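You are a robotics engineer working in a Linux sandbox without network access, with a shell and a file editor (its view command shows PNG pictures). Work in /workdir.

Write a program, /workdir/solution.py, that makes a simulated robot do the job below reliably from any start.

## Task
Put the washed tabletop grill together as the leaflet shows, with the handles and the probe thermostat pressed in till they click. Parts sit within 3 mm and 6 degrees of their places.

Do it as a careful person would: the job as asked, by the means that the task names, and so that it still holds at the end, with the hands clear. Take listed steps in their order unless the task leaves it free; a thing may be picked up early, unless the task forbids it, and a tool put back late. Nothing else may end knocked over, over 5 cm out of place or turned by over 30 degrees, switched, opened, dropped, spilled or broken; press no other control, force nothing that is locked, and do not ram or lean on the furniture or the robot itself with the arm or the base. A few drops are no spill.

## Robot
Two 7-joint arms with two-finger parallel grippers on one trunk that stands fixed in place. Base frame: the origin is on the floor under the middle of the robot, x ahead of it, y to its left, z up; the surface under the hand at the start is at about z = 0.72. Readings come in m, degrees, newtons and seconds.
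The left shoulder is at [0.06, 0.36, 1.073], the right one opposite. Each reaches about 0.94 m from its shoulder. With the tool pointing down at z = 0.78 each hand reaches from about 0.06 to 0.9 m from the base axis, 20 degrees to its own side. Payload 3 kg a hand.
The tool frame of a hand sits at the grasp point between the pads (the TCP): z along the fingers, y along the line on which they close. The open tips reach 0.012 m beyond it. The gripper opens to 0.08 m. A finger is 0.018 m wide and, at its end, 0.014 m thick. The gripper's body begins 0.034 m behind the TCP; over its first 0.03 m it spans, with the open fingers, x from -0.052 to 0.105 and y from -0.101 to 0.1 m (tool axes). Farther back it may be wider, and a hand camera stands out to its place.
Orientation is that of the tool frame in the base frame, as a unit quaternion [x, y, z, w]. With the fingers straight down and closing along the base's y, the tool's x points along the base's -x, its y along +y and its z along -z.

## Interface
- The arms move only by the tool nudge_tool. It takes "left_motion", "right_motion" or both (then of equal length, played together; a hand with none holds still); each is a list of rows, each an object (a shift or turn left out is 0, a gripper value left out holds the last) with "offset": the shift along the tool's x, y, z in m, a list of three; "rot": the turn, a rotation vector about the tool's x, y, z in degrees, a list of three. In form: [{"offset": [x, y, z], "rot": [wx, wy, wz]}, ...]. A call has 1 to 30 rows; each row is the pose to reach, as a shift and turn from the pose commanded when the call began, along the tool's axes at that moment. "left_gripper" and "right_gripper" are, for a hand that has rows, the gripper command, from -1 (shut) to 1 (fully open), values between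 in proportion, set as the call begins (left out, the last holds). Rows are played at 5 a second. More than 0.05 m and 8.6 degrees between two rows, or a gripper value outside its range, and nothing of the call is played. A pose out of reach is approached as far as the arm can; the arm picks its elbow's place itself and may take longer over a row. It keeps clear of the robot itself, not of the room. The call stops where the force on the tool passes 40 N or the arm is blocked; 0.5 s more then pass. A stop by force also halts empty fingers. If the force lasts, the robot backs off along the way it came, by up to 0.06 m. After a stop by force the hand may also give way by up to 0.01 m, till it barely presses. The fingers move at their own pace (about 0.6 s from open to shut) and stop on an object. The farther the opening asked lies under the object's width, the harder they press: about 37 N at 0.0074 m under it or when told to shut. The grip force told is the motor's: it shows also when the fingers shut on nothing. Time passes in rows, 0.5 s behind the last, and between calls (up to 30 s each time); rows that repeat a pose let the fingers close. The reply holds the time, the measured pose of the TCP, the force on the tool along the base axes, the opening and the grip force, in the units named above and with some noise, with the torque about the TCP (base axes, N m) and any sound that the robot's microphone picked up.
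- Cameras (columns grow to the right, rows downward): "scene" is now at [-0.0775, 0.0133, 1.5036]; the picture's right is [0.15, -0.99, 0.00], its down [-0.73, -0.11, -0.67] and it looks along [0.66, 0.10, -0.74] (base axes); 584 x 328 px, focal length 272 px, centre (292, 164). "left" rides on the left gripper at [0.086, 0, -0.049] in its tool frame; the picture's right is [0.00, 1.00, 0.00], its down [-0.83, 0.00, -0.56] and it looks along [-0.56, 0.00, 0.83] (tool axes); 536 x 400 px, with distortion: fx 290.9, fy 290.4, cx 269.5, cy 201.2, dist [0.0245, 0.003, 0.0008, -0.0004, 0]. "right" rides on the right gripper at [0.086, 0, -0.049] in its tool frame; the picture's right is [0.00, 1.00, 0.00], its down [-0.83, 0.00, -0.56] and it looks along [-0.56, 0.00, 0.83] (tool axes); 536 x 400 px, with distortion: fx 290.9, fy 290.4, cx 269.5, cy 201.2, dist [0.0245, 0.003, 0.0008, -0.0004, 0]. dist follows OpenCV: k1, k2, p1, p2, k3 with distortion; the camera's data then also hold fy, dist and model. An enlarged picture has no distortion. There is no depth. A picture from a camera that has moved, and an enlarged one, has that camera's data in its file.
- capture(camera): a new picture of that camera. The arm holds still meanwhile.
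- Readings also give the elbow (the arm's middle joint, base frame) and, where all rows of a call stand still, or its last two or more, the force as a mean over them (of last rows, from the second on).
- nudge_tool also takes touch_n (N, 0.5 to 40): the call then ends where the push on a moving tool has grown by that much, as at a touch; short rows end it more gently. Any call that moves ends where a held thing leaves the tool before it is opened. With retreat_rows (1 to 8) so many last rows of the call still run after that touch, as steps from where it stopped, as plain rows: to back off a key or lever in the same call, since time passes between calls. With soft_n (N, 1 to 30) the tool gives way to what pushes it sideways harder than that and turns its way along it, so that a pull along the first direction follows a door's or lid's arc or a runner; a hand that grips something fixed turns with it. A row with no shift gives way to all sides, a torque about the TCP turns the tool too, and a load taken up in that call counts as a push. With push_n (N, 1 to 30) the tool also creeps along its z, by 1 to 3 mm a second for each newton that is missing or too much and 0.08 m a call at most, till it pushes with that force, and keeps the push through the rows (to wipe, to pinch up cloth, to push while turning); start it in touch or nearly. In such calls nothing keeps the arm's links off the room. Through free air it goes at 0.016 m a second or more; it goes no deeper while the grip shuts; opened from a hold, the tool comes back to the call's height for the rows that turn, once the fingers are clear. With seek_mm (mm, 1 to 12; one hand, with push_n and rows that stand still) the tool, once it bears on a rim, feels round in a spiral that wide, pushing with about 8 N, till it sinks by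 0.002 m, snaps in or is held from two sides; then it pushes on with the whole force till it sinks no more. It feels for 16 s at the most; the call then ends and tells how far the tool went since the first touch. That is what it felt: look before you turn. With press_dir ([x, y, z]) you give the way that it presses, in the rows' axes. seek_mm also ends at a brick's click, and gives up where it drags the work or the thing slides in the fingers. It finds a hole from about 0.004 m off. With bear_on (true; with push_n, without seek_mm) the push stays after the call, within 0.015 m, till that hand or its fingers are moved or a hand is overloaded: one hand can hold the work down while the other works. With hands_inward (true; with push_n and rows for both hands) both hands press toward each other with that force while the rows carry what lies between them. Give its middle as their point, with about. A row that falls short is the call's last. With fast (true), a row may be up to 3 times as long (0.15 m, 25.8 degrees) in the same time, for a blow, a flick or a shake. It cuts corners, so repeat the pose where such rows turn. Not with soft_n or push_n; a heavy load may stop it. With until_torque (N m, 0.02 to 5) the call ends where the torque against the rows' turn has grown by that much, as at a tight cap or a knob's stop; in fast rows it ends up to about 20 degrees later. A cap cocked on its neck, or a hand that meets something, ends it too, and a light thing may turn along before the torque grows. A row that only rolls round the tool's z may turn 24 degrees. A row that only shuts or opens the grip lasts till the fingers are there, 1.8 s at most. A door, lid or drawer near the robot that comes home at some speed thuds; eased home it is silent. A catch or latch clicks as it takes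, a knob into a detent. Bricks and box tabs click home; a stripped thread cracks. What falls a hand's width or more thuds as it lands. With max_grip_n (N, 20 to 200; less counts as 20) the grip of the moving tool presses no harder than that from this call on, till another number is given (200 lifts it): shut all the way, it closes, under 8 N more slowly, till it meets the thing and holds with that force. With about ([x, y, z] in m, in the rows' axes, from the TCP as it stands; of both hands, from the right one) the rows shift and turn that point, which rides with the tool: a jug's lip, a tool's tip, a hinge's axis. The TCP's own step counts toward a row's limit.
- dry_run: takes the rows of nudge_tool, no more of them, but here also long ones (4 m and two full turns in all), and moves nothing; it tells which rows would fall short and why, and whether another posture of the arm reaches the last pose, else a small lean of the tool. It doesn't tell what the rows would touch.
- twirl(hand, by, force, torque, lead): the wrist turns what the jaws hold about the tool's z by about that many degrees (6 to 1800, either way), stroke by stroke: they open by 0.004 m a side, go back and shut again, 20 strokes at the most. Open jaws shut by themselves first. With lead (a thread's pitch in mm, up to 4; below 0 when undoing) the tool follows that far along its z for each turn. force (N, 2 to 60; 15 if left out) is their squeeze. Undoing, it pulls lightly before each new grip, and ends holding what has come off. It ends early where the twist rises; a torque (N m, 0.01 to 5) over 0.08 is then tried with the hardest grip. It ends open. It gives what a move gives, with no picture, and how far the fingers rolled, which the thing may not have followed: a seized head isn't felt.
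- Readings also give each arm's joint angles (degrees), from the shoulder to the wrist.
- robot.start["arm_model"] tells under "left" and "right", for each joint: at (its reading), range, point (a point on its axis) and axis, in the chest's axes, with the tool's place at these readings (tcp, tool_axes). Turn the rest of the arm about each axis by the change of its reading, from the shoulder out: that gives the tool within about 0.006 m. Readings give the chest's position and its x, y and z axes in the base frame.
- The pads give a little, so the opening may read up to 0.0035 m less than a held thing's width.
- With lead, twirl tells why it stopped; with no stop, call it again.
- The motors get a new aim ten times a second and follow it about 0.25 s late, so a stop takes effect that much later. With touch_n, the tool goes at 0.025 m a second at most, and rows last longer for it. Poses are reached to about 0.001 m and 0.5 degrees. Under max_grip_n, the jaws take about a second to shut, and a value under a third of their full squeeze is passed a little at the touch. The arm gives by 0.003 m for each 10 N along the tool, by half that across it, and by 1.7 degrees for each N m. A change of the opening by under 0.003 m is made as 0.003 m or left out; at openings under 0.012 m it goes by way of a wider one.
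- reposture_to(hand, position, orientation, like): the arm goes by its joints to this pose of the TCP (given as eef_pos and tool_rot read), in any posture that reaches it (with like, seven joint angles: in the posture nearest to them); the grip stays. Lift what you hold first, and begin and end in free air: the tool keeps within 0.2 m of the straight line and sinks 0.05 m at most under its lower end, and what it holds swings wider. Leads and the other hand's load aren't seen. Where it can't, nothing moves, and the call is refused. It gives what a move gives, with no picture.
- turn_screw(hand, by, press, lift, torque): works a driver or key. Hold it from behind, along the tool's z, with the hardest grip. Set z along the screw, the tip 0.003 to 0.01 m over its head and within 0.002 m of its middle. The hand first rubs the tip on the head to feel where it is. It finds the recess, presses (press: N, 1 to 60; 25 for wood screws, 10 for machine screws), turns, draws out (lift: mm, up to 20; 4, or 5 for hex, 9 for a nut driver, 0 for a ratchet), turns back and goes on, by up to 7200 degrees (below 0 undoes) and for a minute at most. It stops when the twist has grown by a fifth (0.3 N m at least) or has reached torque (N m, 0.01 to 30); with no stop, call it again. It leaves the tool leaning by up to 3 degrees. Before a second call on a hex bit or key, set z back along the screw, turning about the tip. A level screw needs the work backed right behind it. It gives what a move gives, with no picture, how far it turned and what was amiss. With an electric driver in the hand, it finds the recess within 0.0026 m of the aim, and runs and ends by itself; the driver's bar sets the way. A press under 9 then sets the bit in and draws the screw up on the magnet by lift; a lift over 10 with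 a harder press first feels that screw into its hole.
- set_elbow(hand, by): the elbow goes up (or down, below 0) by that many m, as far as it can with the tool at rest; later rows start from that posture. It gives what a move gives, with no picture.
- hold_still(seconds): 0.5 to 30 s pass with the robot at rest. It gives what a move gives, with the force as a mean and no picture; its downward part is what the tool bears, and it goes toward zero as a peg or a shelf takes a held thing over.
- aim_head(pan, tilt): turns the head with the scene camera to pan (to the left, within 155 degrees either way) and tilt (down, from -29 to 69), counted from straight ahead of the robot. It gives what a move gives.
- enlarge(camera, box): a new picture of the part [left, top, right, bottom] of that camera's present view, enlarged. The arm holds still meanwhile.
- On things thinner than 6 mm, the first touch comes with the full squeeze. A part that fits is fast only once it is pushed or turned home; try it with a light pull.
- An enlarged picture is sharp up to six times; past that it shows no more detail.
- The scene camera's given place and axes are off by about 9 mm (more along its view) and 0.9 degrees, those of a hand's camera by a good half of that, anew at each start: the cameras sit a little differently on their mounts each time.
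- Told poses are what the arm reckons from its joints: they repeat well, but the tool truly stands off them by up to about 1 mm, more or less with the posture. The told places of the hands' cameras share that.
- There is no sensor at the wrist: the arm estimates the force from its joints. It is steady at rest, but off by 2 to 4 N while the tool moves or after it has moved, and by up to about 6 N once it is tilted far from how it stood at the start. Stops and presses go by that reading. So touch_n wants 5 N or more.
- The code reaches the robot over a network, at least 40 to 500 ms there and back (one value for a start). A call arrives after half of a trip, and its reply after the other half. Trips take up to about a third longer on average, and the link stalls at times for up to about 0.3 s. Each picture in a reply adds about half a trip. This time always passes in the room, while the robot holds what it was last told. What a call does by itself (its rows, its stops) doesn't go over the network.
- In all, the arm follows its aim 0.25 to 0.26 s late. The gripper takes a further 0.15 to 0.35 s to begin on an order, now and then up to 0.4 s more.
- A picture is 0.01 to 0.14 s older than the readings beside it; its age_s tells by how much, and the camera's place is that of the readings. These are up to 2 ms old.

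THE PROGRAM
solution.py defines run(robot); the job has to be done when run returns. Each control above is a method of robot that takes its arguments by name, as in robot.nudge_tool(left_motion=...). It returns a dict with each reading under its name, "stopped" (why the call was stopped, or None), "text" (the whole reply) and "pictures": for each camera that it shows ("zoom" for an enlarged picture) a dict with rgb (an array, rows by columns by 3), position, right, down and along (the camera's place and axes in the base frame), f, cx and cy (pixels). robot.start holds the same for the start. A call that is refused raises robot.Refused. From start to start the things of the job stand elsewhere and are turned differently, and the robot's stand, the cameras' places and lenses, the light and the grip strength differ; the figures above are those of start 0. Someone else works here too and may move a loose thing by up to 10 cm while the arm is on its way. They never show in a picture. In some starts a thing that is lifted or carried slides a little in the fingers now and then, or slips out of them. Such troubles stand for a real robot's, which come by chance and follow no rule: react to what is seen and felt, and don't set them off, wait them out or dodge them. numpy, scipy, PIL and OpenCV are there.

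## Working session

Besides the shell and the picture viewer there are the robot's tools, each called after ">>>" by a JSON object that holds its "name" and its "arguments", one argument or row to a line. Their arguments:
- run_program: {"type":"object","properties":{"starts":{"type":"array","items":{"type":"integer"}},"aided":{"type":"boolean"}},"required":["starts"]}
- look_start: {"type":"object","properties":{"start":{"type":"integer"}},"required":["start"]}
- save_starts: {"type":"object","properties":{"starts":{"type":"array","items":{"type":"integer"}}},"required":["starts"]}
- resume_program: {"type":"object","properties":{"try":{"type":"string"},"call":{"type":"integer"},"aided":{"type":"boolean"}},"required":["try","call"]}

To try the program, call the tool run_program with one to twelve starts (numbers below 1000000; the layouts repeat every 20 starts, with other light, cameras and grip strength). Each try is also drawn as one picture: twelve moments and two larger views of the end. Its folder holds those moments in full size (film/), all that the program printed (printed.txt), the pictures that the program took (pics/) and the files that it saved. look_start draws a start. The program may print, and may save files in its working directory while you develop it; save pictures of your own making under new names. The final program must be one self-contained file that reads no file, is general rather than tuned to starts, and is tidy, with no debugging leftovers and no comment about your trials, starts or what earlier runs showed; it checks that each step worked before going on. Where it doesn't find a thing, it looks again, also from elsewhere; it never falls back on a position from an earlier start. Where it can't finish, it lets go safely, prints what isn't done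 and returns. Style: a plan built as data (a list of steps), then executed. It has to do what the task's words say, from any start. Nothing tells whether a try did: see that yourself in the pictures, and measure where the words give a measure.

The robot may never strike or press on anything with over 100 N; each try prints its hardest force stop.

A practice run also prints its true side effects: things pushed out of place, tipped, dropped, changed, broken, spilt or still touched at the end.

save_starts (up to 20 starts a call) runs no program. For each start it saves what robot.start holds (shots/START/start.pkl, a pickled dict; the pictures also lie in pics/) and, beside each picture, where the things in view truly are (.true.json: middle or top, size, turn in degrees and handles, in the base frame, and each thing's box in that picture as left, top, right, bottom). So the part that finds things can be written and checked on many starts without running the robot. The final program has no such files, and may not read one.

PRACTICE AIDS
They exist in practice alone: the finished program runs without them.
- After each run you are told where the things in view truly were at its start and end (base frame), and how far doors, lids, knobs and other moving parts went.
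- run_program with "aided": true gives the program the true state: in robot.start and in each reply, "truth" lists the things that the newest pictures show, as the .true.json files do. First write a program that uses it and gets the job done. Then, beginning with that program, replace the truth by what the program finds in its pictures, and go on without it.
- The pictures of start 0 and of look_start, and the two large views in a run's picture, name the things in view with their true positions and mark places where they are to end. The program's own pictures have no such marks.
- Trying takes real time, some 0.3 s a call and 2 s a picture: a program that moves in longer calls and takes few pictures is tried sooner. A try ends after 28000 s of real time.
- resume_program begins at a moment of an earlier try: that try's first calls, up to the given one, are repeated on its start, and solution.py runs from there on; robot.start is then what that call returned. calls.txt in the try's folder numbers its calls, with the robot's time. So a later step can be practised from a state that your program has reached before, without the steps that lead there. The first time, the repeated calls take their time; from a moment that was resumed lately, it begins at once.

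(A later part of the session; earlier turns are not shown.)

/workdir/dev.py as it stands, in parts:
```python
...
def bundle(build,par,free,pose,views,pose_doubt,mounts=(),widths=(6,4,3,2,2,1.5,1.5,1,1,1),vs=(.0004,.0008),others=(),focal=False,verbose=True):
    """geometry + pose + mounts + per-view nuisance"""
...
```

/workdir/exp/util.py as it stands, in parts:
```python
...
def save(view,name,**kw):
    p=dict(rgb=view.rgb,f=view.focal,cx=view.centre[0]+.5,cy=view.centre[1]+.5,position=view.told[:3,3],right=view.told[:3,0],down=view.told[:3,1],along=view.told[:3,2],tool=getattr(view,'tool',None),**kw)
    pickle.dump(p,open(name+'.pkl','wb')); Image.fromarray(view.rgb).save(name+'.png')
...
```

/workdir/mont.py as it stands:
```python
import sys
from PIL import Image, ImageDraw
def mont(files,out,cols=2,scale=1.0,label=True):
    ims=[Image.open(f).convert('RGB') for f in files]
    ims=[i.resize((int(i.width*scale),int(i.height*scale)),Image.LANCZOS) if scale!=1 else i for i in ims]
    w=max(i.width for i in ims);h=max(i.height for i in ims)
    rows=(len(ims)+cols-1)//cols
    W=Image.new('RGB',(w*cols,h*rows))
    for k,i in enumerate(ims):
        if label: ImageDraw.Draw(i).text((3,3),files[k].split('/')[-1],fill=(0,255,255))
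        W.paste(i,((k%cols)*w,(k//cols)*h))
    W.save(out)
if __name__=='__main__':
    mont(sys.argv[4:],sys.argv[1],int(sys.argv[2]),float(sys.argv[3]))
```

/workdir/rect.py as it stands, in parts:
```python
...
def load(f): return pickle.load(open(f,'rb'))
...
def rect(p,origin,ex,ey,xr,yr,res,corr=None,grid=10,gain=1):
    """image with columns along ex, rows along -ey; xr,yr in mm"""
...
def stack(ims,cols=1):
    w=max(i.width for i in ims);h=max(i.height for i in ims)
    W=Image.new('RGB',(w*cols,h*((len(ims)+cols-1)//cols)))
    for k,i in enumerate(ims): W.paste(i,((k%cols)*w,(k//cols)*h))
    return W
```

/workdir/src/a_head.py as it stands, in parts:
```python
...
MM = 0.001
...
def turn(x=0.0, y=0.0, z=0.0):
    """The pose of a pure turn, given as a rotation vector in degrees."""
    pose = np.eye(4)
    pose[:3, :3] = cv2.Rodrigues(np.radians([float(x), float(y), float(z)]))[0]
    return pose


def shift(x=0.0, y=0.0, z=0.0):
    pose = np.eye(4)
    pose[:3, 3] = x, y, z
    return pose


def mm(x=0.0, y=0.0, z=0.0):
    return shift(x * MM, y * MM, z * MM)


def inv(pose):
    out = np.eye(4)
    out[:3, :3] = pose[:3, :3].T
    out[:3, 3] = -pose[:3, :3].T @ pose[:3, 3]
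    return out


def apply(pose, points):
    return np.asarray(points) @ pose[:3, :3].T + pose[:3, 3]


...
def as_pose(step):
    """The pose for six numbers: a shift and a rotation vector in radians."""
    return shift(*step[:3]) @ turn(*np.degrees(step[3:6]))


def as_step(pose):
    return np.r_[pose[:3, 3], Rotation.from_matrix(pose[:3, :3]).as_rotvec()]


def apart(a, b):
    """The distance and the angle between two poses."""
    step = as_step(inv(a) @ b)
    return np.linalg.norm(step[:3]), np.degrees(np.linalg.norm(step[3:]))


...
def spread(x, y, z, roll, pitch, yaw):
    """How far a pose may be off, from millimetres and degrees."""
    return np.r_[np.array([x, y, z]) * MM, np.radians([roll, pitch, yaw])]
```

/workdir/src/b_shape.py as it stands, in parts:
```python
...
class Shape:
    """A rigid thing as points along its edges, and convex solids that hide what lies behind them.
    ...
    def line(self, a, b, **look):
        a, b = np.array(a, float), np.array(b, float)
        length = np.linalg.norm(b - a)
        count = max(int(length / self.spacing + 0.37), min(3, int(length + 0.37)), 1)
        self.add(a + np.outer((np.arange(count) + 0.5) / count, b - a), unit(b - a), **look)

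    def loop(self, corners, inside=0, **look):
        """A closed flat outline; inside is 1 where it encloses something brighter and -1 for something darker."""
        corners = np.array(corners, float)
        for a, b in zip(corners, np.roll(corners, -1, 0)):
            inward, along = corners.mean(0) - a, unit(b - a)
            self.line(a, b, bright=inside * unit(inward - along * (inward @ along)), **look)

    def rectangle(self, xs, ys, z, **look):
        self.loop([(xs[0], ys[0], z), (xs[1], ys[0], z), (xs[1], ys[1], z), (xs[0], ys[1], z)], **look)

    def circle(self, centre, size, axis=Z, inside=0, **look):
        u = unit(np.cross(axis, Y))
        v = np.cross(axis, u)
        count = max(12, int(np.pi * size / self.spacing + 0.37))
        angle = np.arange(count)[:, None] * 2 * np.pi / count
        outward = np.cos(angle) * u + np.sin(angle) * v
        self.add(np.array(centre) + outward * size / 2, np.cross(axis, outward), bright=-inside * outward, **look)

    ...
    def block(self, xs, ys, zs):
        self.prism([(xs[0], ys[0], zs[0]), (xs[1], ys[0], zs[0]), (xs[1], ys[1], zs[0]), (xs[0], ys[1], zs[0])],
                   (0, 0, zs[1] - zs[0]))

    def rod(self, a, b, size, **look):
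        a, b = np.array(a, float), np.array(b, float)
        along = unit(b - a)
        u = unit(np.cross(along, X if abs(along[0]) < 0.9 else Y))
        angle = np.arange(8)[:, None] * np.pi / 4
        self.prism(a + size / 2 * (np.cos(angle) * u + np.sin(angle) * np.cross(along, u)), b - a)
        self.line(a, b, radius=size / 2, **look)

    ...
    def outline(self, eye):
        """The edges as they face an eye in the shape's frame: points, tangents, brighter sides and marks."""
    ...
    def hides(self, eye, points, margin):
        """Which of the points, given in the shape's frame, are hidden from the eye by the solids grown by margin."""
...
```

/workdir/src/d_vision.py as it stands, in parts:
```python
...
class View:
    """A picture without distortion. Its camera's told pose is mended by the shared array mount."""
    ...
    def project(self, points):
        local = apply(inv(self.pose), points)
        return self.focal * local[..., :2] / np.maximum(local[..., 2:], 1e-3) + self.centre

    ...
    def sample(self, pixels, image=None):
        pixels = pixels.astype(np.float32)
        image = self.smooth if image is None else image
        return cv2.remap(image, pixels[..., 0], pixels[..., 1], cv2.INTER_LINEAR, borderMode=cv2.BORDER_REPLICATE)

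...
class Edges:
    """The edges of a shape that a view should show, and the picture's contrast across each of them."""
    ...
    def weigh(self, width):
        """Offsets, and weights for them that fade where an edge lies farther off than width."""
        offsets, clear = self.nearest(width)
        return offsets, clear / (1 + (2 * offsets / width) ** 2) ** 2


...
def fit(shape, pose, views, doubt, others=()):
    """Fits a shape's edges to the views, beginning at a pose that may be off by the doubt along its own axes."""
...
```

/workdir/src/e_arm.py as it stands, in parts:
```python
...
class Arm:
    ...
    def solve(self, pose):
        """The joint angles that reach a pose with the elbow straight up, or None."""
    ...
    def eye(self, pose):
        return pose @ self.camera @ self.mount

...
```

>>> {"name": "run_program", "arguments": {
  "starts": [5]
}}

```text
start 5: the program ran to its end; ended at 245 s after 113 calls; force stops 0; side effects: none; picture: runs/006_start5/film.png
truly, at the start (base frame, m): grill housing middle [0.515, 0.065, 0.751], turned -90.0 degrees; cooking plate middle [0.435, 0.406, 0.739], turned -86.0 degrees; heat reflector middle [0.649, 0.468, 0.735], turned -86.0 degrees; insulator middle [0.483, -0.137, 0.739], turned 88.0 degrees; insulator middle [0.512, -0.194, 0.739], turned -172.0 degrees; insulator middle [0.5, -0.236, 0.739], turned -90.0 degrees; insulator middle [0.5, -0.279, 0.739], turned -90.0 degrees; heating element middle [0.68, -0.376, 0.734], turned 92.0 degrees; grease chute middle [0.513, -0.323, 0.739], turned 85.0 degrees; grease cup middle [0.406, -0.282, 0.739], turned -130.0 degrees; bun warmer middle [0.47, -0.439, 0.733], turned 18.0 degrees; long splash guard middle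 [0.698, 0.068, 0.759], turned -89.0 degrees; sloped splash guard middle [0.673, 0.067, 0.759], turned -89.0 degrees; sloped splash guard middle [0.648, 0.066, 0.759], turned -89.0 degrees; carrying handle middle [0.555, -0.182, 0.751], turned 0.0 degrees; carrying handle middle [0.555, -0.292, 0.751], turned 0.0 degrees
truly, at the end (base frame, m): grill housing middle [0.515, 0.065, 0.751], turned -90.0 degrees; cooking plate middle [0.435, 0.406, 0.739], turned -86.0 degrees; heat reflector middle [0.649, 0.468, 0.735], turned -86.0 degrees; insulator middle [0.483, -0.137, 0.739], turned 88.0 degrees; insulator middle [0.512, -0.194, 0.739], turned -172.0 degrees; insulator middle [0.5, -0.236, 0.739], turned -90.0 degrees; insulator middle [0.5, -0.279, 0.739], turned -90.0 degrees; heating element middle [0.68, -0.376, 0.734], turned 92.0 degrees; grease chute middle [0.513, -0.323, 0.739], turned 85.0 degrees; grease cup middle [0.406, -0.282, 0.739], turned -130.0 degrees; bun warmer middle [0.47, -0.439, 0.733], turned 18.0 degrees; long splash guard middle [0.698, 0.068, 0.759], turned -89.0 degrees; sloped splash guard middle [0.673, 0.067, 0.759], turned -89.0 degrees; sloped splash guard middle [0.648, 0.066, 0.759], turned -89.0 degrees; carrying handle middle [0.555, -0.182, 0.751], turned 0.0 degrees; carrying handle middle [0.555, -0.292, 0.751], turned 0.0 degrees
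 3.7] 
skip thermo -70 50 inf
right t 152.2 err [0.5 0.4 0.7] 0.38 q [-19.8 -27.8   5.7 154.4   3.7  53.4 -17.1] F [-1.8  1.9  1.8] 
left t 155.6 err [ 0.07  0.03 -0.65] 0.33 q [ 16.6  15.2  13.2 112.4 -12.8  44.1  37.7] F [-0.3  0.2 -0.7] 
left t 159.0 err [ 0.38  0.03 -0.52] 0.29 q [  2.6  29.1  19.2  89.5 -10.5  63.4 -36. ] F [ 0.  -0.5  0.2] 
left t 161.6 err [-0.07  0.91  0.11] 0.32 q [ -1.   36.5  22.2  74.5 -13.9  71.7 -68. ] F [-0.4 -1.3 -1.1] 
left t 165.7 err [-0.12 -1.17  0.01] 0.47 q [16.4 46.  10.2 72.3  0.5 79.4 24.2] F [ 1.5 -0.3  0.1] 
left t 168.3 err [0.09 0.43 0.83] 0.17 q [ 23.7  22.8   4.7 118.6 -13.7  30.   39.2] F [-0.1  0.4 -0.4] 
left t 171.7 err [-0.04 -0.03 -0.37] 0.39 q [ 10.3  32.1  16.6  99.1 -13.6  54.3 -26.6] F [ 0.2 -1.3 -0.7] 
left t 176.3 err [ 0.17 -0.18  0.03] 0.45 q [26.4 32.3  0.9 97.6  4.1 51.4 74.4] F [ 0.7 -0.1  0.6] 
left t 179.4 err [-0.01  0.63 -0.27] 0.36 q [ 19.8  12.2  11.1 114.1   8.2  70.8  27. ] F [ 1.8 -0.9 -0.1] 
left t 182.8 err [-0.45  0.18  0.25] 0.28 q [ 31.6   7.9  10.1 124.7  -1.9  47.5 102.7] F [0.1 0.2 0.1] 
left t 190.1 err [-0.75  0.02  0.15] 0.36 q [ 10.8   7.   13.8 126.1  -2.7  47.3 -93.3] F [ 0.   0.1 -0.4] 
left t 193.4 err [ 0.06 -0.53 -0.16] 0.40 q [  11.6    9.8   20.   123.5  -12.7   40.1 -140. ] F [-0.6 -0.2 -1.1] 
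left t 198.6 err [ 0.36 -0.72  0.15] 0.33 q [ 14.6  -2.2  16.3 135.7  -1.   50.6 -18.2] F [ 1.7 -0.7 -0.5] 
left t 202.4 err [-0.17  0.73 -0.76] 0.38 q [-5.8 42.4 -4.  83.4 -1.4 79.9 -9.1] F [ 1.  -1.2  0.5] 
left t 205.2 err [-0.46 -0.67  0.15] 0.20 q [ -8.9  17.7  -2.4 131.7   4.3  24.9 -14.7] F [ 0.6 -1.4  0.2] 
left t 209.6 err [ 0.27 -0.01 -0.07] 0.13 q [ 18.9  26.8 -21.8 119.   -2.1  35.7  90.9] F [-0.5 -0.3 -0.7] 
left t 219.4 err [ 0.31 -1.23 -0.47] 0.29 q [ -30.    43.2   26.1   89.9  -21.7   63.1 -176.3] F [ 1.2 -1.6  0.1] 
   elbow -> [ -21.9   40.9   15.9   90.4  -13.7   61.4 -180.7] err [ 0.51 -0.83  0.13] 220.8
left t 225.6 err [-0.17 -0.13 -0.15] 0.23 q [-18.1  24.6   2.1 118.5   8.2  36.6 -92.6] F [-0.5  0.2  0.3] 
left t 229.5 err [-0.09  0.43 -0.06] 0.20 q [ -1.4   6.3  -4.3 137.1  -2.4  62.7  -4.4] F [0.8 0.5 0.8] 
skip plate 90 45 inf
left t 236.8 err [0.16 0.47 0.59] 0.44 q [ -11.7    8.     6.   139.1   -2.5   43.3 -183.6] F [ 1.3 -0.4  0.4] 
left t 241.4 err [-0.28  0.19  0.03] 0.24 q [-17.5  -8.1   0.3 161.5  12.7  27.1 -98.4] F [ 1.5 -1.1 -0.3] 
left t 245.2 err [ 0.4 -0.4  0. ] 0.26 q [-31.2 -26.5  12.8 153.    7.   53.3 -24.1] F [ 1.1 -0.4 -1. ]
```

```bash
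cd /workdir; R=runs/006_start5; ls $R/*.png | sed 's/.*\///; s/.png//' | tr '\n' ' '; grep -c . $R/printed.txt; grep -E "skip|elbow|short|stop" $R/printed.txt | cut -c1-100; python3 mont.py tmp/m.png 4 0.75 $R/socket*.png $R/slot*.png $R/cup*.png $R/thermo*.png
```

```text
chute_r_0_8 chute_r_180_45 chute_r_90_50 cup_r_0_8 cup_r_180_45 cup_r_90_50 elem_r_-70_50 elem_r_0_45 elem_r_0_8 elem_r_180_45 elem_r_90_50 film handle_r_0_8 handle_r_180_45 handle_r_90_50 hous_l_-120_34 hous_l_-180_25 hous_l_-50_30 hous_l_0_15 hous_l_60_34 hous_r_-50_30 hous_r_0_15 hous_r_10_48 hous_r_120_34 hous_r_180_25 hous_r_60_34 leaf_l_-60_34 leaf_l_-90_34 leaf_l_0_45 plate_l_-180_45 plate_l_-70_40 plate_l_0_8 rack_l_-60_30 rack_l_0_15 rack_l_0_45 rack_l_50_30 refl_l_-180_45 refl_l_-70_40 refl_l_0_40 refl_l_0_8 refl_l_90_45 slot_r_0_30 slot_r_90_15 thermo_r_0_8 thermo_r_180_45 warm_r_0_8 warm_r_180_45 warm_r_90_50 76
   elbow -> [  21.    22.8   22.4  105.1  -19.7   48.5 -126.3] err [-0.4  -0.04  0.41] 17.4
skip socket 0 50 4.929032935798156
skip socket 50 55 inf
skip chute 0 45 inf
skip chute -70 50 inf
skip handle 0 45 inf
skip handle -70 50 inf
   elbow -> [ 1.1 49.5 -3.4 73.5  1.8 83.5 -2.6] err [-0.34 -0.36  1.17] 76.0
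   elbow -> [ -18.    44.6   20.7   87.8  -16.7   61.5 -171.8] err [-0.15 -0.84  0.  ] 89.5
   elbow -> [ 23.7  29.3 -18.3 118.6 -13.2  30.8  89. ] err [-0.28 -1.05 -0.05] 100.3
skip warm 0 45 inf
skip warm -70 50 4.5220301898391195
skip cup 0 45 inf
skip cup -70 50 inf
skip thermo 0 45 inf
skip thermo 90 50 4.207213703477076
skip thermo -70 50 inf
   elbow -> [ -21.9   40.9   15.9   90.4  -13.7   61.4 -180.7] err [ 0.51 -0.83  0.13] 220.8
skip plate 90 45 infTraceback (most recent call last):
  File "/workdir/mont.py", line 14, in <module>
    mont(sys.argv[4:],sys.argv[1],int(sys.argv[2]),float(sys.argv[3]))
    ~~~~^^^^^^^^^^^^^^^^^^^^^^^^^^^^^^^^^^^^^^^^^^^^^^^^^^^^^^^^^^^^^^
  File "/workdir/mont.py", line 4, in mont
    ims=[Image.open(f).convert('RGB') for f in files]
         ~~~~~~~~~~^^^
    fp = builtins.open(filename, "rb")
FileNotFoundError: [Errno 2] No such file or directory: 'runs/006_start5/socket*.png'
```

View /workdir/tmp/m.png

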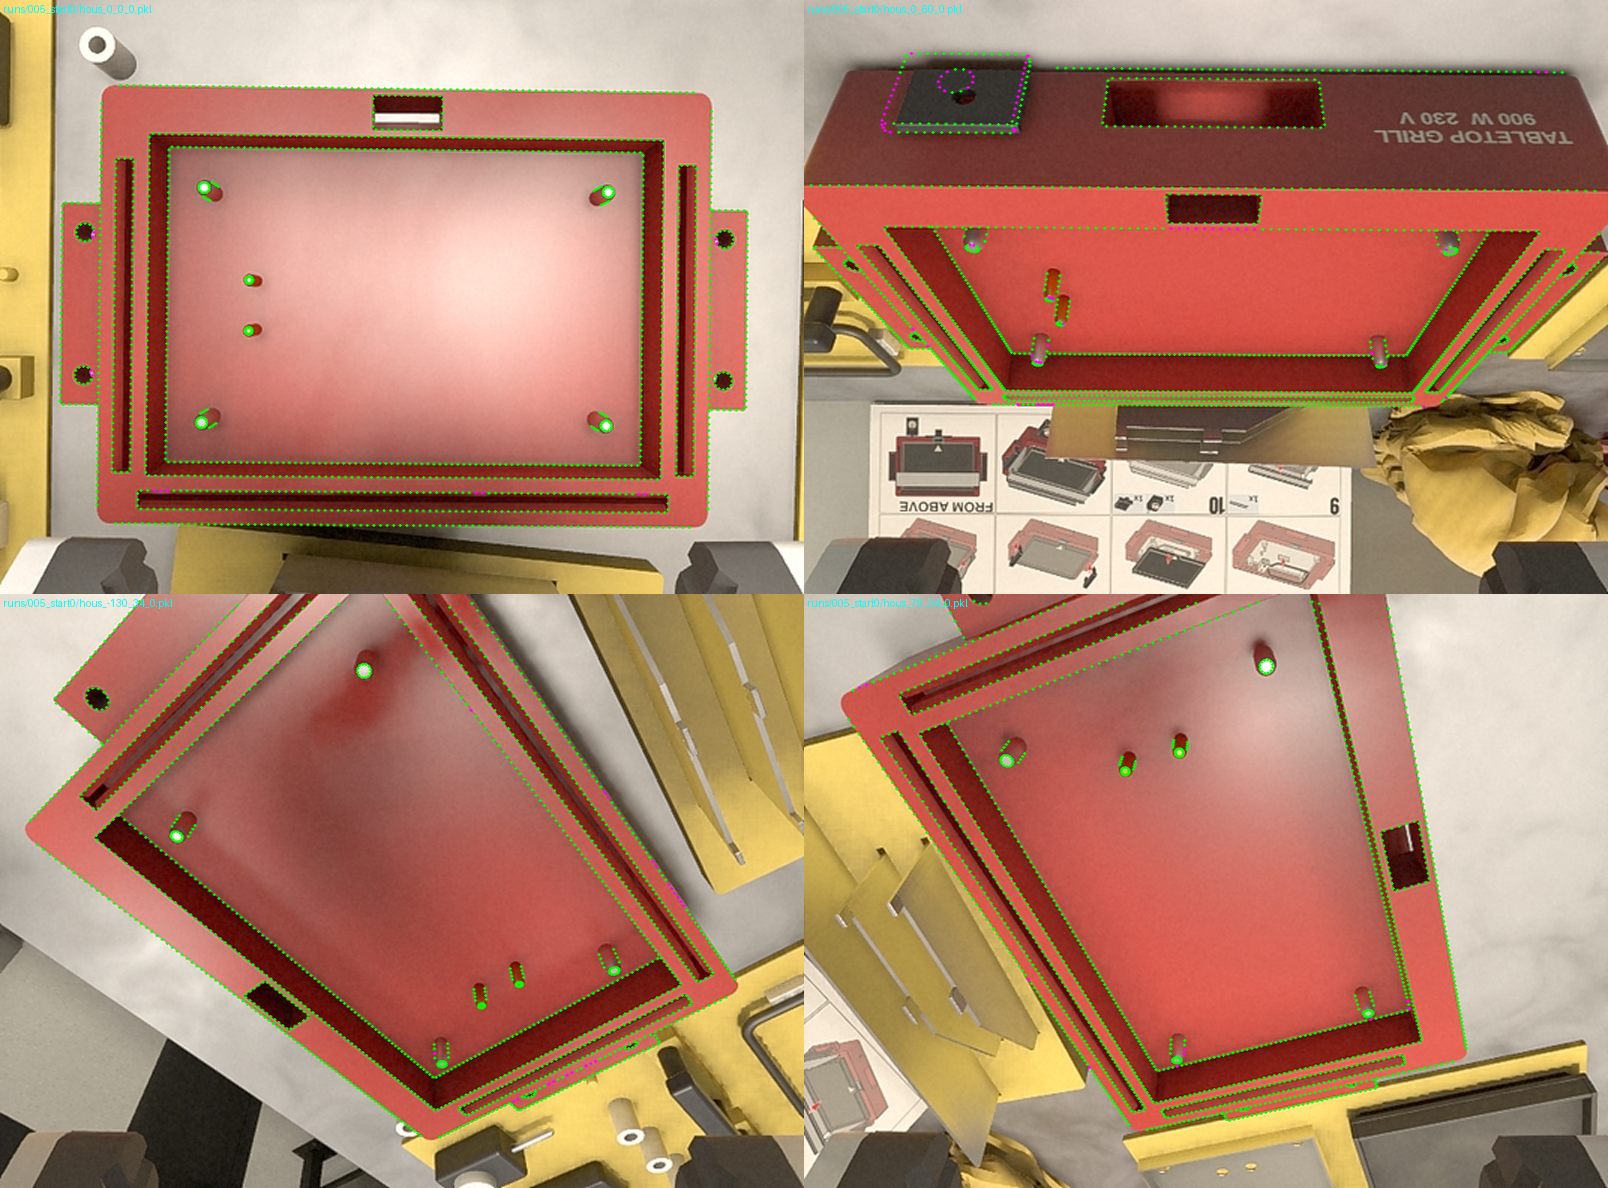

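```bash
cd /workdir; R=runs/006_start5; python3 mont.py tmp/m.png 4 0.75 $R/slot*.png $R/cup*.png $R/thermo*.png $R/warm*.png $R/chute_r_180_45.png $R/leaf_l_-90_34.png
```

```text
(no output)
```

View /workdir/tmp/m.png

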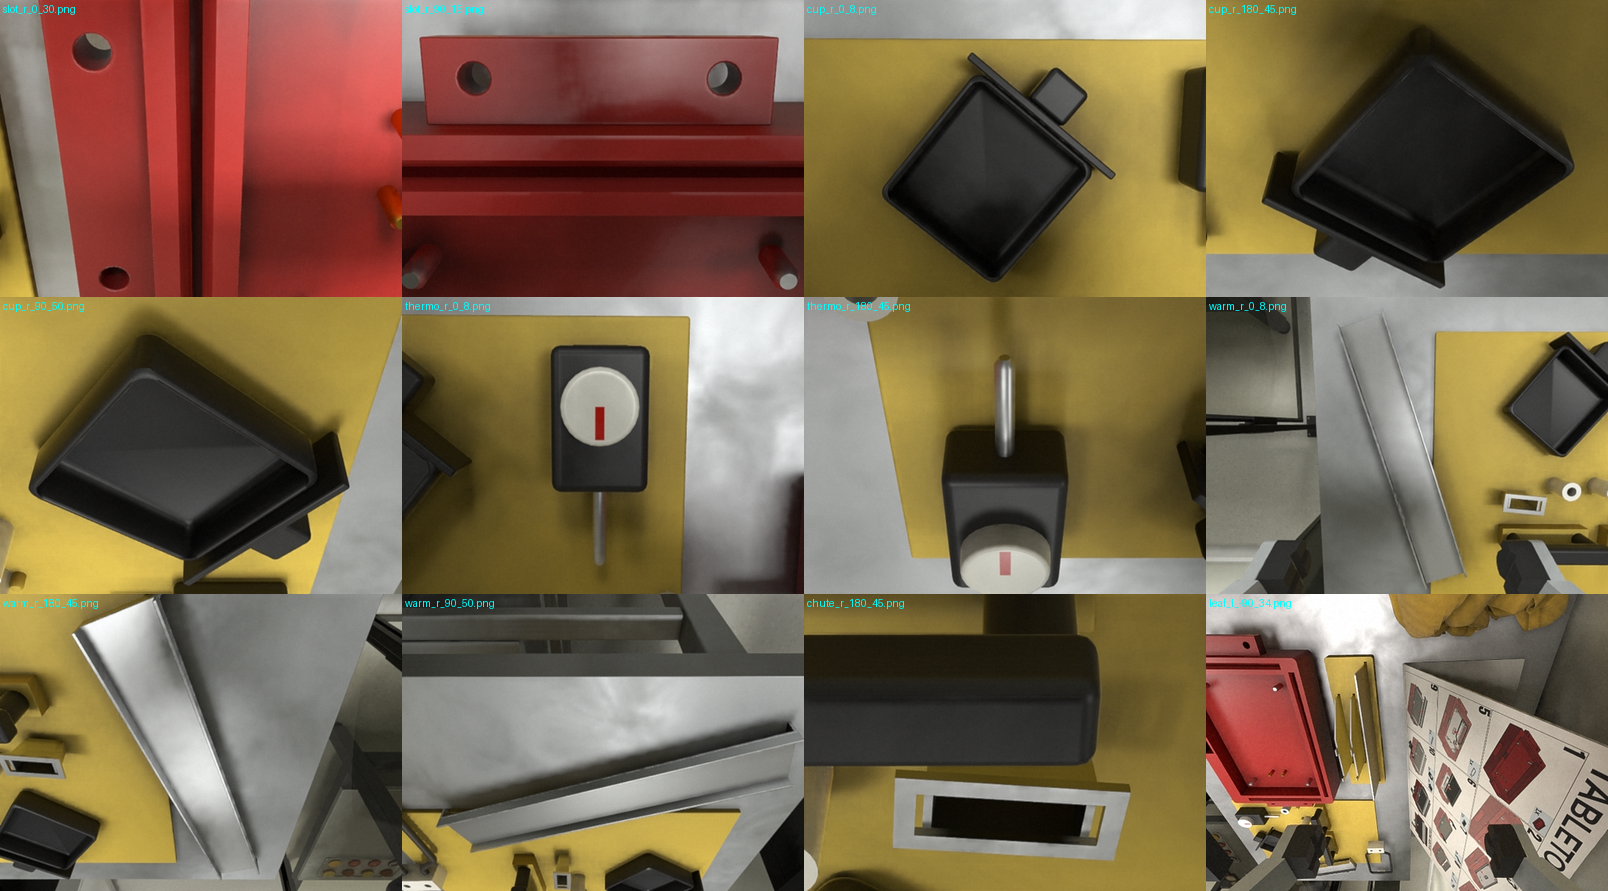

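```bash
cd /workdir; cat > src/c_parts.py <<'E'
def housing_shape():
    s = Shape(3)
    s.rectangle((-78, 78), (-118, 118), 62)
    s.rectangle((-78, 78), (-118, 118), 38.2)
    s.rectangle((84.85, 93.15), (-121.5, 121.5), 62, inside=-1)
    s.rectangle((-97, -81), (-16, 16), 62, inside=-1)
    s.loop([(-100, -39, 9.4), (-100, 39, 9.4), (-100, 39, 34.1), (-100, -39, 34.1)])
    s.block((-80, 80), (-120, 120), (4, 38))
    for side in (1, -1):
        s.line((-93, 140 * side, 62), (93, 140 * side, 62))
        s.line((100 * side, -133, 62), (100 * side, 133, 62))
        s.block((-96, 96), sorted((118 * side, 140 * side)), (4, 62))
        s.block(sorted((78 * side, 100 * side)), (-136, 136), (4, 62))
        s.rectangle((-66.5, 76.5), (124.85 * side, 133.15 * side), 62, inside=-1)
        s.block((-48, 48), sorted((140 * side, 164 * side)), (38, 50))
        s.line((-48, 164 * side, 50), (48, 164 * side, 50))
        s.rod((12 * side, -74, 38), (12 * side, -74, 50), 6)
        s.circle((12 * side, -74, 53), 3.2)
        for end in (1, -1):
            s.line((48 * end, 140 * side, 50), (48 * end, 164 * side, 50))
            s.circle((34 * end, 153 * side, 50), 8.5, inside=-1)
            s.rod((55 * end, 95 * side, 38), (55 * end, 95 * side, 52), 8)
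            s.circle((55 * end, 95 * side, 55), 4.8)
    return s


E
cat > exp/cal.py <<'E'
from dev import *
def cal(run,h,pos,pat='hous_%s_*.pkl'):
    M=np.eye(4); names=sorted(glob.glob(f'runs/{run}/'+pat%h)); views=[View(load(f),M) for f in names]; f0=views[0].focal
    H=housing_shape(); pose=shift(*pos,.72)
    _,pose=bundle(lambda:H,{},[],pose,views,spread(1,1,1,.2,.2,.3),[M],widths=(12,10,8,6,5,4,3,3,2,2,1.5,1,1,1),focal=True,verbose=2)
    print('focal',views[0].focal/f0); pickle.dump((M,views[0].focal/f0),open(f'runs/{run}/cal_{h}.p','wb'))
def V(run,name):
    h=name.split('_')[1]; M,k=pickle.load(open(f'runs/{run}/cal_{h}.p','rb'))
    p=load(f'runs/{run}/{name}.pkl'); v=View(p,M); v.focal*=k; v.name=name; v.p=p; return v
def VS(run,pat): return [V(run,f.split('/')[-1][:-4]) for f in sorted(glob.glob(f'runs/{run}/{pat}.pkl'))]
def rv(v,pose,xr,yr,res,plane='xy',**kw):
    ax={'x':0,'y':1,'z':2}
    p=dict(rgb=v.rgb,f=v.focal,cx=v.centre[0]+.5,cy=v.centre[1]+.5,position=v.pose[:3,3],right=v.pose[:3,0],down=v.pose[:3,1],along=v.pose[:3,2])
    return rect(p,pose[:3,3],pose[:3,ax[plane[0]]],pose[:3,ax[plane[1]]],xr,yr,res,**kw)
if __name__=='__main__':
    cal('006_start5','l',(.515,.065)); cal('006_start5','r',(.515,.065))
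E
./py exp/cal.py; cat > exp/t.py <<'E'
from exp.cal import *
R='006_start5'
a=rv(V(R,'cup_r_0_8'),shift(.406,-.282,.750)@turn(z=-40),(-60,60),(-50,50),.25,gain=2)
b=rv(V(R,'thermo_r_0_8'),shift(.407,-.17,.755),(-60,60),(-50,50),.25,gain=2)
c=rv(V(R,'chute_r_0_8'),shift(.513,-.323,.752)@turn(z=175),(-30,30),(-25,25),.125,grid=5)
d=rv(V(R,'handle_r_180_45'),shift(.563,-.292,.726),(-60,60),(-20,80),.25,'yz',gain=2)
e=rv(V(R,'elem_r_0_8'),shift(.68,-.376,.745)@turn(z=182),(-96,96),(-50,50),.25,'yx',gain=1.5)
f=rv(V(R,'handle_r_0_8'),shift(.555,-.292,.774),(-55,55),(-25,25),.25,'yx',gain=2)
W=Image.new('RGB',(1700,800))
for i,xy in zip((a,b,c,d,e,f),((0,0),(480,0),(960,0),(0,400),(480,400),(1250,400))): W.paste(i,xy)
W.save('tmp/m.png')
E
./py exp/t.py
```

```text
pose [516.41  65.3  717.12] [0.13 0.99 0.46]

mount [0.63 2.39 9.91] [ 1.74  0.25 -0.26]
views 1265/0.24/0.33 1413/0.28/0.34 1167/0.49/0.25 1415/0.87/0.21 1186/0.38/0.32
  nuis [-1.02 -1.29 -4.19] [-0.03 -0.12 -0.07]
  nuis [2.06 0.39 0.83] [ 0.08 -0.12 -0.13]
  nuis [-0.56 -1.49  1.3 ] [-0.17  0.07  0.25]
  nuis [-0.25  0.73  2.78] [0.13 0.02 0.08]
  nuis [-0.62  1.56 -0.23] [ 0.08 -0.01 -0.15]
focal 0.9600304434056834
pose [515.32  64.4  720.57] [-0.1  -0.07 -0.02]

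mount [ 1.53 -1.63  3.29] [ 0.26 -0.19 -0.12]
views 1133/0.89/0.21 1494/0.83/0.20 1446/0.86/0.18 1212/0.90/0.18 1413/0.85/0.16 1187/0.92/0.18
  nuis [-0.07 -0.19 -0.38] [ 0.02  0.04 -0.02]
  nuis [0.02 0.3  0.08] [ 0.01 -0.02 -0.02]
  nuis [-0.17 -0.1  -0.56] [-0.02 -0.03  0.05]
  nuis [-0.07 -0.11  0.39] [ 0.01  0.   -0.01]
  nuis [-0.02  0.03  0.29] [ 0.02  0.01 -0.03]
  nuis [0.26 0.17 0.09] [-0.    0.05  0.03]
focal 0.9961642979966631
```

View /workdir/tmp/m.png

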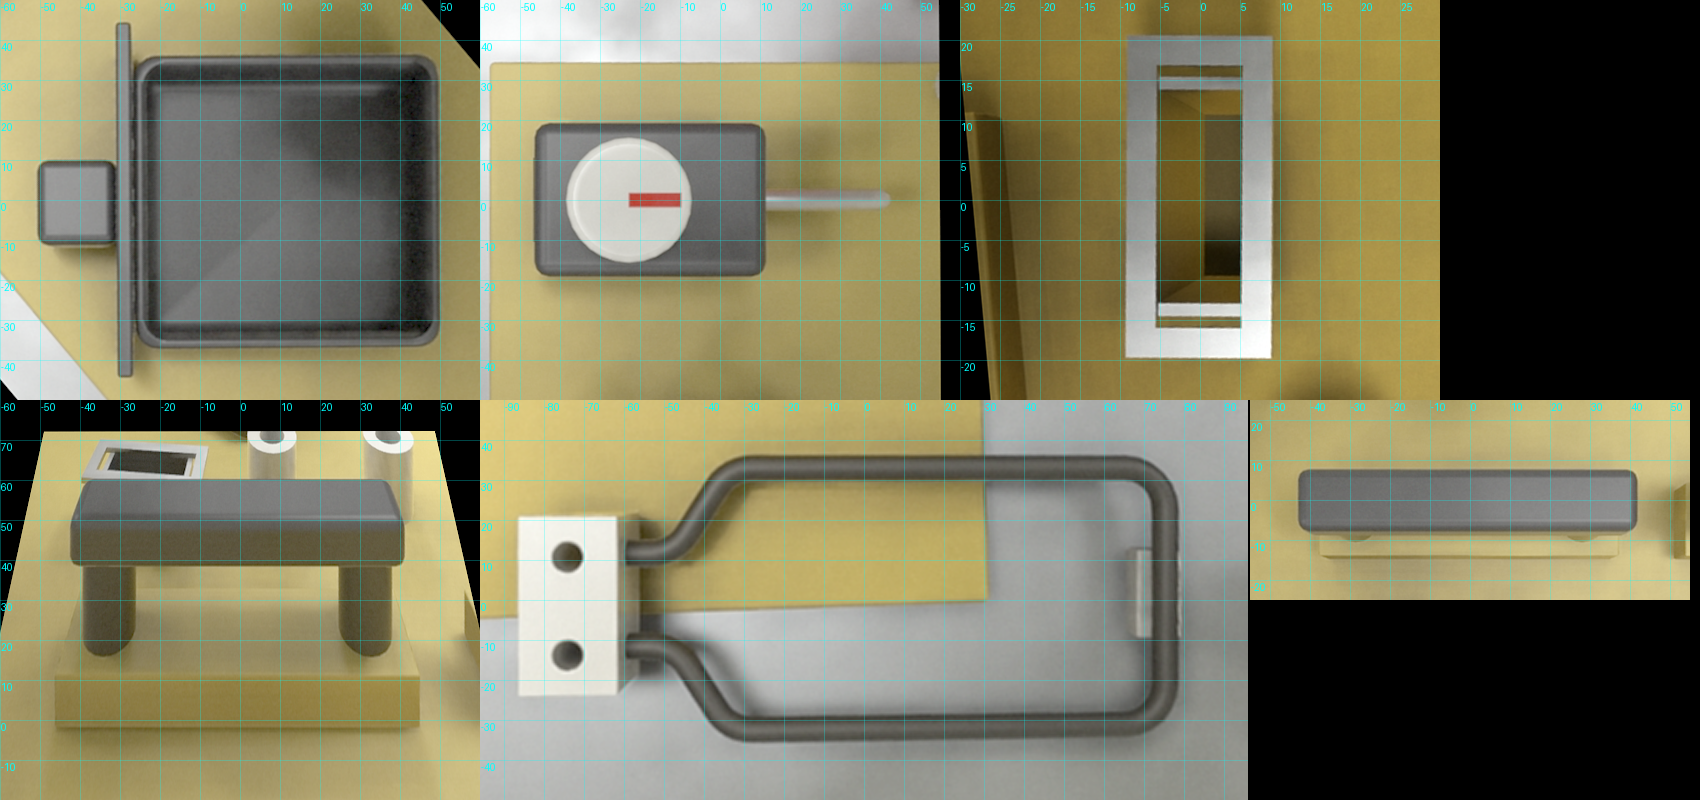

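```bash
cd /workdir; cat >> src/d_vision.py <<'E'
def search(view, shape, pose, level, radius, yaws, keep=4, grid=1.0):
    """Candidates for a shape's pose, found by sliding its edges at one level over the picture laid flat.

    The shape is turned about the upright by each of the yaws and moved within the radius. level is the range of
    heights, in millimetres above the shape's origin, whose edges are used; grid is the step in millimetres.
    """
    standing = pose.copy()
    standing[:3, 3] = 0
    eye = apply(inv(standing), Z)
    points, tangents, bright, _ = shape.outline(eye)
    used = ~shape.hides(eye, points, -0.12 * MM)
    points, tangents, bright = (apply(standing, v[used]) for v in (points, tangents, bright))
    used = np.flatnonzero((points[:, 2] >= level[0] * MM) & (points[:, 2] <= level[1] * MM) & (abs(tangents[:, 2]) < 0.6))
    used = used[np.linspace(0, len(used) - 1, min(len(used), 130)).astype(int)]
    points, tangents, bright = points[used], tangents[used], bright[used]
    polar = np.linalg.norm(bright[:, :2], axis=1) > 0.3
    facing = np.where(polar, np.arctan2(bright[:, 1], bright[:, 0]), np.arctan2(tangents[:, 0], -tangents[:, 1]))

    step = grid * MM
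    inner, margin = int(radius / step), int(np.linalg.norm(points[:, :2], axis=1).max() / step) + 2
    axis = np.arange(-inner - margin, inner + margin + 1) * step
    plane = np.stack([*np.meshgrid(axis, axis), np.full((len(axis),) * 2, points[:, 2].mean())], -1) + pose[:3, 3]
    pixels = view.project(plane)
    inside = np.all((pixels > 2) & (pixels < view.size - 3), -1)
    fine = step * view.focal / np.linalg.norm(view.pose[:3, 3] - pose[:3, 3])
    flat = view.sample(pixels, cv2.GaussianBlur(view.smooth, (0, 0), max(0.45 * fine, 0.3)))
    dx, dy = (cv2.Sobel(flat, cv2.CV_32F, k, 1 - k, scale=1 / 8) for k in (1, 0))
    power = np.sum(dx * dx + dy * dy, 2) + (2.0 + 1.5 * view.grain) ** 2
    double = np.sum(dx * dx - dy * dy, 2) / power, np.sum(2 * dx * dy, 2) / power
    maps = {}
    for sector in range(24):
        angle = sector * np.pi / 12
        edge = np.maximum(double[0] * np.cos(2 * angle) + double[1] * np.sin(2 * angle), 0) * inside
        rising = dx.sum(2) * np.cos(angle) + dy.sum(2) * np.sin(angle) > 0
        for known, field_ in ((False, edge), (True, edge * rising)):
            field_ = field_.astype(np.float32)
            maps[known, sector] = cv2.GaussianBlur(field_, (0, 0), 0.8) - 0.7 * cv2.GaussianBlur(field_, (0, 0), 4)

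    size = 2 * inner + 1
    best, best_yaw = np.full((size, size), -1, np.float32), np.zeros((size, size))
    for yaw in yaws:
        offsets = np.rint(apply(turn(z=yaw), points)[:, :2] / step).astype(int) + margin
        sectors = np.rint((facing + np.radians(yaw)) * 12 / np.pi).astype(int) % 24
        total = np.zeros((size, size), np.float32)
        for (i, j), known, sector in zip(offsets, polar, sectors):
            total += maps[known, sector][j:j + size, i:i + size]
        best_yaw[total > best] = yaw
        np.maximum(best, total, out=best)
    rows, columns = np.nonzero((best == cv2.dilate(best, np.ones((9, 9)))) & (best > 0))
    order = np.argsort(-best[rows, columns])[:keep]
    return [shift(*pose[:3, 3]) @ shift((i - inner) * step, (j - inner) * step) @ turn(z=best_yaw[j, i]) @ standing
            for j, i in zip(rows[order], columns[order])]


def calibrate(shape, pose, doubt, views, sightings):
    """Finds where a camera truly sits on its hand, and its focal length, from views of one standing shape.

    sightings are the shape's poses as each view alone gives them. The views' shared mount is changed in place.
    Returns the shape's pose, the factor for the focal length and the share of edges that agree.
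    """
    mount, start, factor = views[0].mount, pose, 1.0
    told = [view.told for view in views]
    for view, sighting in zip(views, sightings):
        view.told = pose @ inv(sighting) @ view.told
    count = 13 + 6 * len(views)
    allowed = np.r_[doubt, spread(6, 6, 8, 1, 1, 1), 0.005, np.tile(spread(0.4, 0.4, 0.4, 0.05, 0.05, 0.05), len(views))]
    for width in (3.0, 3.0, 2.0, 2.0, 1.5, 1.2, 1.0, 1.0):
        state = np.concatenate([as_step(inv(start) @ pose), as_step(mount), [factor - 1]]
                               + [as_step(inv(first) @ view.told) for first, view in zip(told, views)])
        matrix, vector, agree = np.diag(allowed ** -2), -state / allowed ** 2, []
        for i, view in enumerate(views):
            edges = Edges(view, shape, pose, 2 * width + 0.5)
            offsets, weights = edges.weigh(width)
            slopes = np.zeros((edges.count, count))
            slopes[:, 0:6], slopes[:, 6:12], slopes[:, 13 + 6 * i:19 + 6 * i] = edges.by_pose, *[edges.by_camera] * 2
            slopes[:, 12] = np.sum((edges.pixels - view.centre) * edges.normals, 1)
            matrix += 4 * slopes.T @ (slopes * weights[:, None])
            vector += 4 * slopes.T @ (weights * offsets)
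            agree.append(np.mean(weights > 0.2))
        step = np.linalg.solve(matrix, vector)
        pose, mount[:], factor = pose @ as_pose(step[0:6]), mount @ as_pose(step[6:12]), factor * (1 + step[12])
        for i, view in enumerate(views):
            view.told = view.told @ as_pose(step[13 + 6 * i:19 + 6 * i])
            view.focal *= 1 + step[12]
    strays = max(apart(first, view.told)[0] for first, view in zip(told, views))
    return pose, factor, min(agree) if strays < 2 * MM else 0.0


E
cat > exp/cal.py <<'E'
from dev import *
import time
def cal(run,h,pos,pat='hous_%s_*.pkl'):
    M=np.eye(4); names=sorted(glob.glob(f'runs/{run}/'+pat%h)); views=[View(load(f),M) for f in names]; f0=views[0].focal
    H=housing_shape(); pose=shift(*pos,.72); S=[]; t=time.time()
    for v in views:
        c=search(v,H,pose,(60,63),.03,np.arange(-3,3.1,1),keep=3,grid=1.5)
        fs=[fit(H,p,[v],spread(4,4,6,.8,.8,.8)) for p in c]; print([round(f.score,2) for f in fs])
        S.append(max(fs,key=lambda f:f.score).pose)
    told=[v.told for v in views]
    pose,k,ok=calibrate(H,pose,spread(20,20,10,.3,.3,5),views,S)
    print('pose',pose[:3,3]*1000,np.degrees(as_step(pose)[3:]),'mount',as_step(M)[:3]*1000,np.degrees(as_step(M)[3:]),k,ok,time.time()-t)
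    print([ (v.told[:3,3]-t[:3,3])*1000 for v,t in zip(views,told)])
    pickle.dump((M,k),open(f'runs/{run}/cal_{h}.p','wb'))
def V(run,name,h=None):
    h=h or name.split('_')[1]; M,k=pickle.load(open(f'runs/{run}/cal_{h}.p','rb'))
    p=load(f'runs/{run}/{name}.pkl'); v=View(p,M); v.focal*=k; v.name=name; v.p=p; return v
def VS(run,pat,h=None): return [V(run,f.split('/')[-1][:-4],h) for f in sorted(glob.glob(f'runs/{run}/{pat}.pkl'))]
def rv(v,pose,xr,yr,res,plane='xy',**kw):
    ax={'x':0,'y':1,'z':2}
    p=dict(rgb=v.rgb,f=v.focal,cx=v.centre[0]+.5,cy=v.centre[1]+.5,position=v.pose[:3,3],right=v.pose[:3,0],down=v.pose[:3,1],along=v.pose[:3,2])
    return rect(p,pose[:3,3],pose[:3,ax[plane[0]]],pose[:3,ax[plane[1]]],xr,yr,res,**kw)
if __name__=='__main__':
    cal('006_start5','l',(.515,.065)); cal('006_start5','r',(.515,.065)); cal('005_start0','l',(.615,.265),'hous%.0s_*.pkl')
E
./py exp/cal.py; cat > exp/t.py <<'E'
from exp.cal import *
R='006_start5'
a=rv(V(R,'rack_l_0_45'),shift(.648,.066,.724)@turn(z=1),(-130,130),(0,100),.3,'yz',gain=1.5)
b=rv(V(R,'refl_l_0_8'),shift(.649,.468,.7275)@turn(z=4),(-120,120),(-80,80),.3,'yx')
c=rv(V(R,'warm_r_90_50'),shift(.47,-.439,.733)@turn(z=108)@mm(x=-23),(-150,150),(-20,50),.35,'yz',gain=1)
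d=rv(V(R,'warm_r_0_8'),shift(.47,-.439,.743)@turn(z=108),(-150,150),(-35,35),.35,'yx',gain=1)
e=rv(V(R,'plate_l_0_8'),shift(.435,.406,.752)@turn(z=4),(-130,130),(-90,-40),.33,'yx',gain=2)
W=Image.new('RGB',(1700,800))
for i,xy in zip((a,b,c,d,e),((0,0),(880,0),(0,350),(0,560),(880,560))): W.paste(i,xy)
W.save('tmp/m.png')
E
./py exp/t.py
```

```text
[np.float64(0.96), np.float64(0.96), np.float64(0.64)]
[np.float64(0.96), np.float64(0.56), np.float64(0.58)]
[np.float64(0.95), np.float64(0.95), np.float64(0.61)]
[np.float64(0.57), np.float64(0.95), np.float64(0.59)]
[np.float64(0.96), np.float64(0.64), np.float64(0.63)]
pose [514.77  64.14 720.93] [-0.03 -0.09 -0.1 ] mount [ 1.16 -5.05 -7.51] [0.48 0.21 0.19] 0.9944880549722883 0.911660777385159 1.7288002967834473
[array([ 0.08,  0.07, -0.03]), array([-0.01,  0.  ,  0.01]), array([-0.02, -0.08, -0.15]), array([-0.01, -0.  , -0.07]), array([-0.04,  0.01,  0.23])]
[np.float64(0.95), np.float64(0.59), np.float64(0.61)]
[np.float64(0.94), np.float64(0.94), np.float64(0.54)]
[np.float64(0.91), np.float64(0.91), np.float64(0.55)]
[np.float64(0.95), np.float64(0.62), np.float64(0.95)]
[np.float64(0.95), np.float64(0.53), np.float64(0.56)]
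[np.float64(0.95), np.float64(0.95), np.float64(0.63)]
pose [515.32  64.37 721.08] [-0.1  -0.07 -0.04] mount [ 1.57 -1.37  2.82] [ 0.26 -0.2  -0.11] 0.9962704168124101 0.8755020080321285 2.0345206260681152
[array([-0.06, -0.22, -0.36]), array([-0.11,  0.28,  0.11]), array([-0.03, -0.1 , -0.54]), array([-0.1 , -0.12,  0.39]), array([ 0.03, -0.01,  0.3 ]), array([0.28, 0.17, 0.1 ])]
[np.float64(0.52), np.float64(0.96), np.float64(0.44)]
[np.float64(0.98), np.float64(0.59), np.float64(0.98)]
[np.float64(0.6), np.float64(0.96), np.float64(0.43)]
[np.float64(0.94), np.float64(0.53), np.float64(0.61)]
[np.float64(0.96), np.float64(0.96), np.float64(0.62)]
[np.float64(0.98), np.float64(0.98), np.float64(0.6)]
[np.float64(0.96), np.float64(0.96), np.float64(0.96)]
[np.float64(0.94), np.float64(0.94), np.float64(0.6)]
[np.float64(0.71), np.float64(0.6), np.float64(0.54)]
[np.float64(0.97), np.float64(0.56), np.float64(0.69)]
pose [615.2  265.45 721.62] [ 0.04 -0.15 -0.02] mount [-2.61 -0.77  6.8 ] [ 0.33  0.24 -0.3 ] 0.994450347404982 0.0 3.2817764282226562
[array([ 0.11, -0.17, -0.13]), array([ 0.39,  0.07, -0.28]), array([ 0.14,  0.08, -0.04]), array([ 0.5 ,  0.16, -0.43]), array([ 0.45,  0.39, -0.19]), array([-0.66,  0.31, -0.39]), array([ 0.38,  0.36, -0.56]), array([ 0.13,  0.2 , -1.  ]), array([-1.75, -1.77,  3.32]), array([ 0.28,  0.36, -0.34])]
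```

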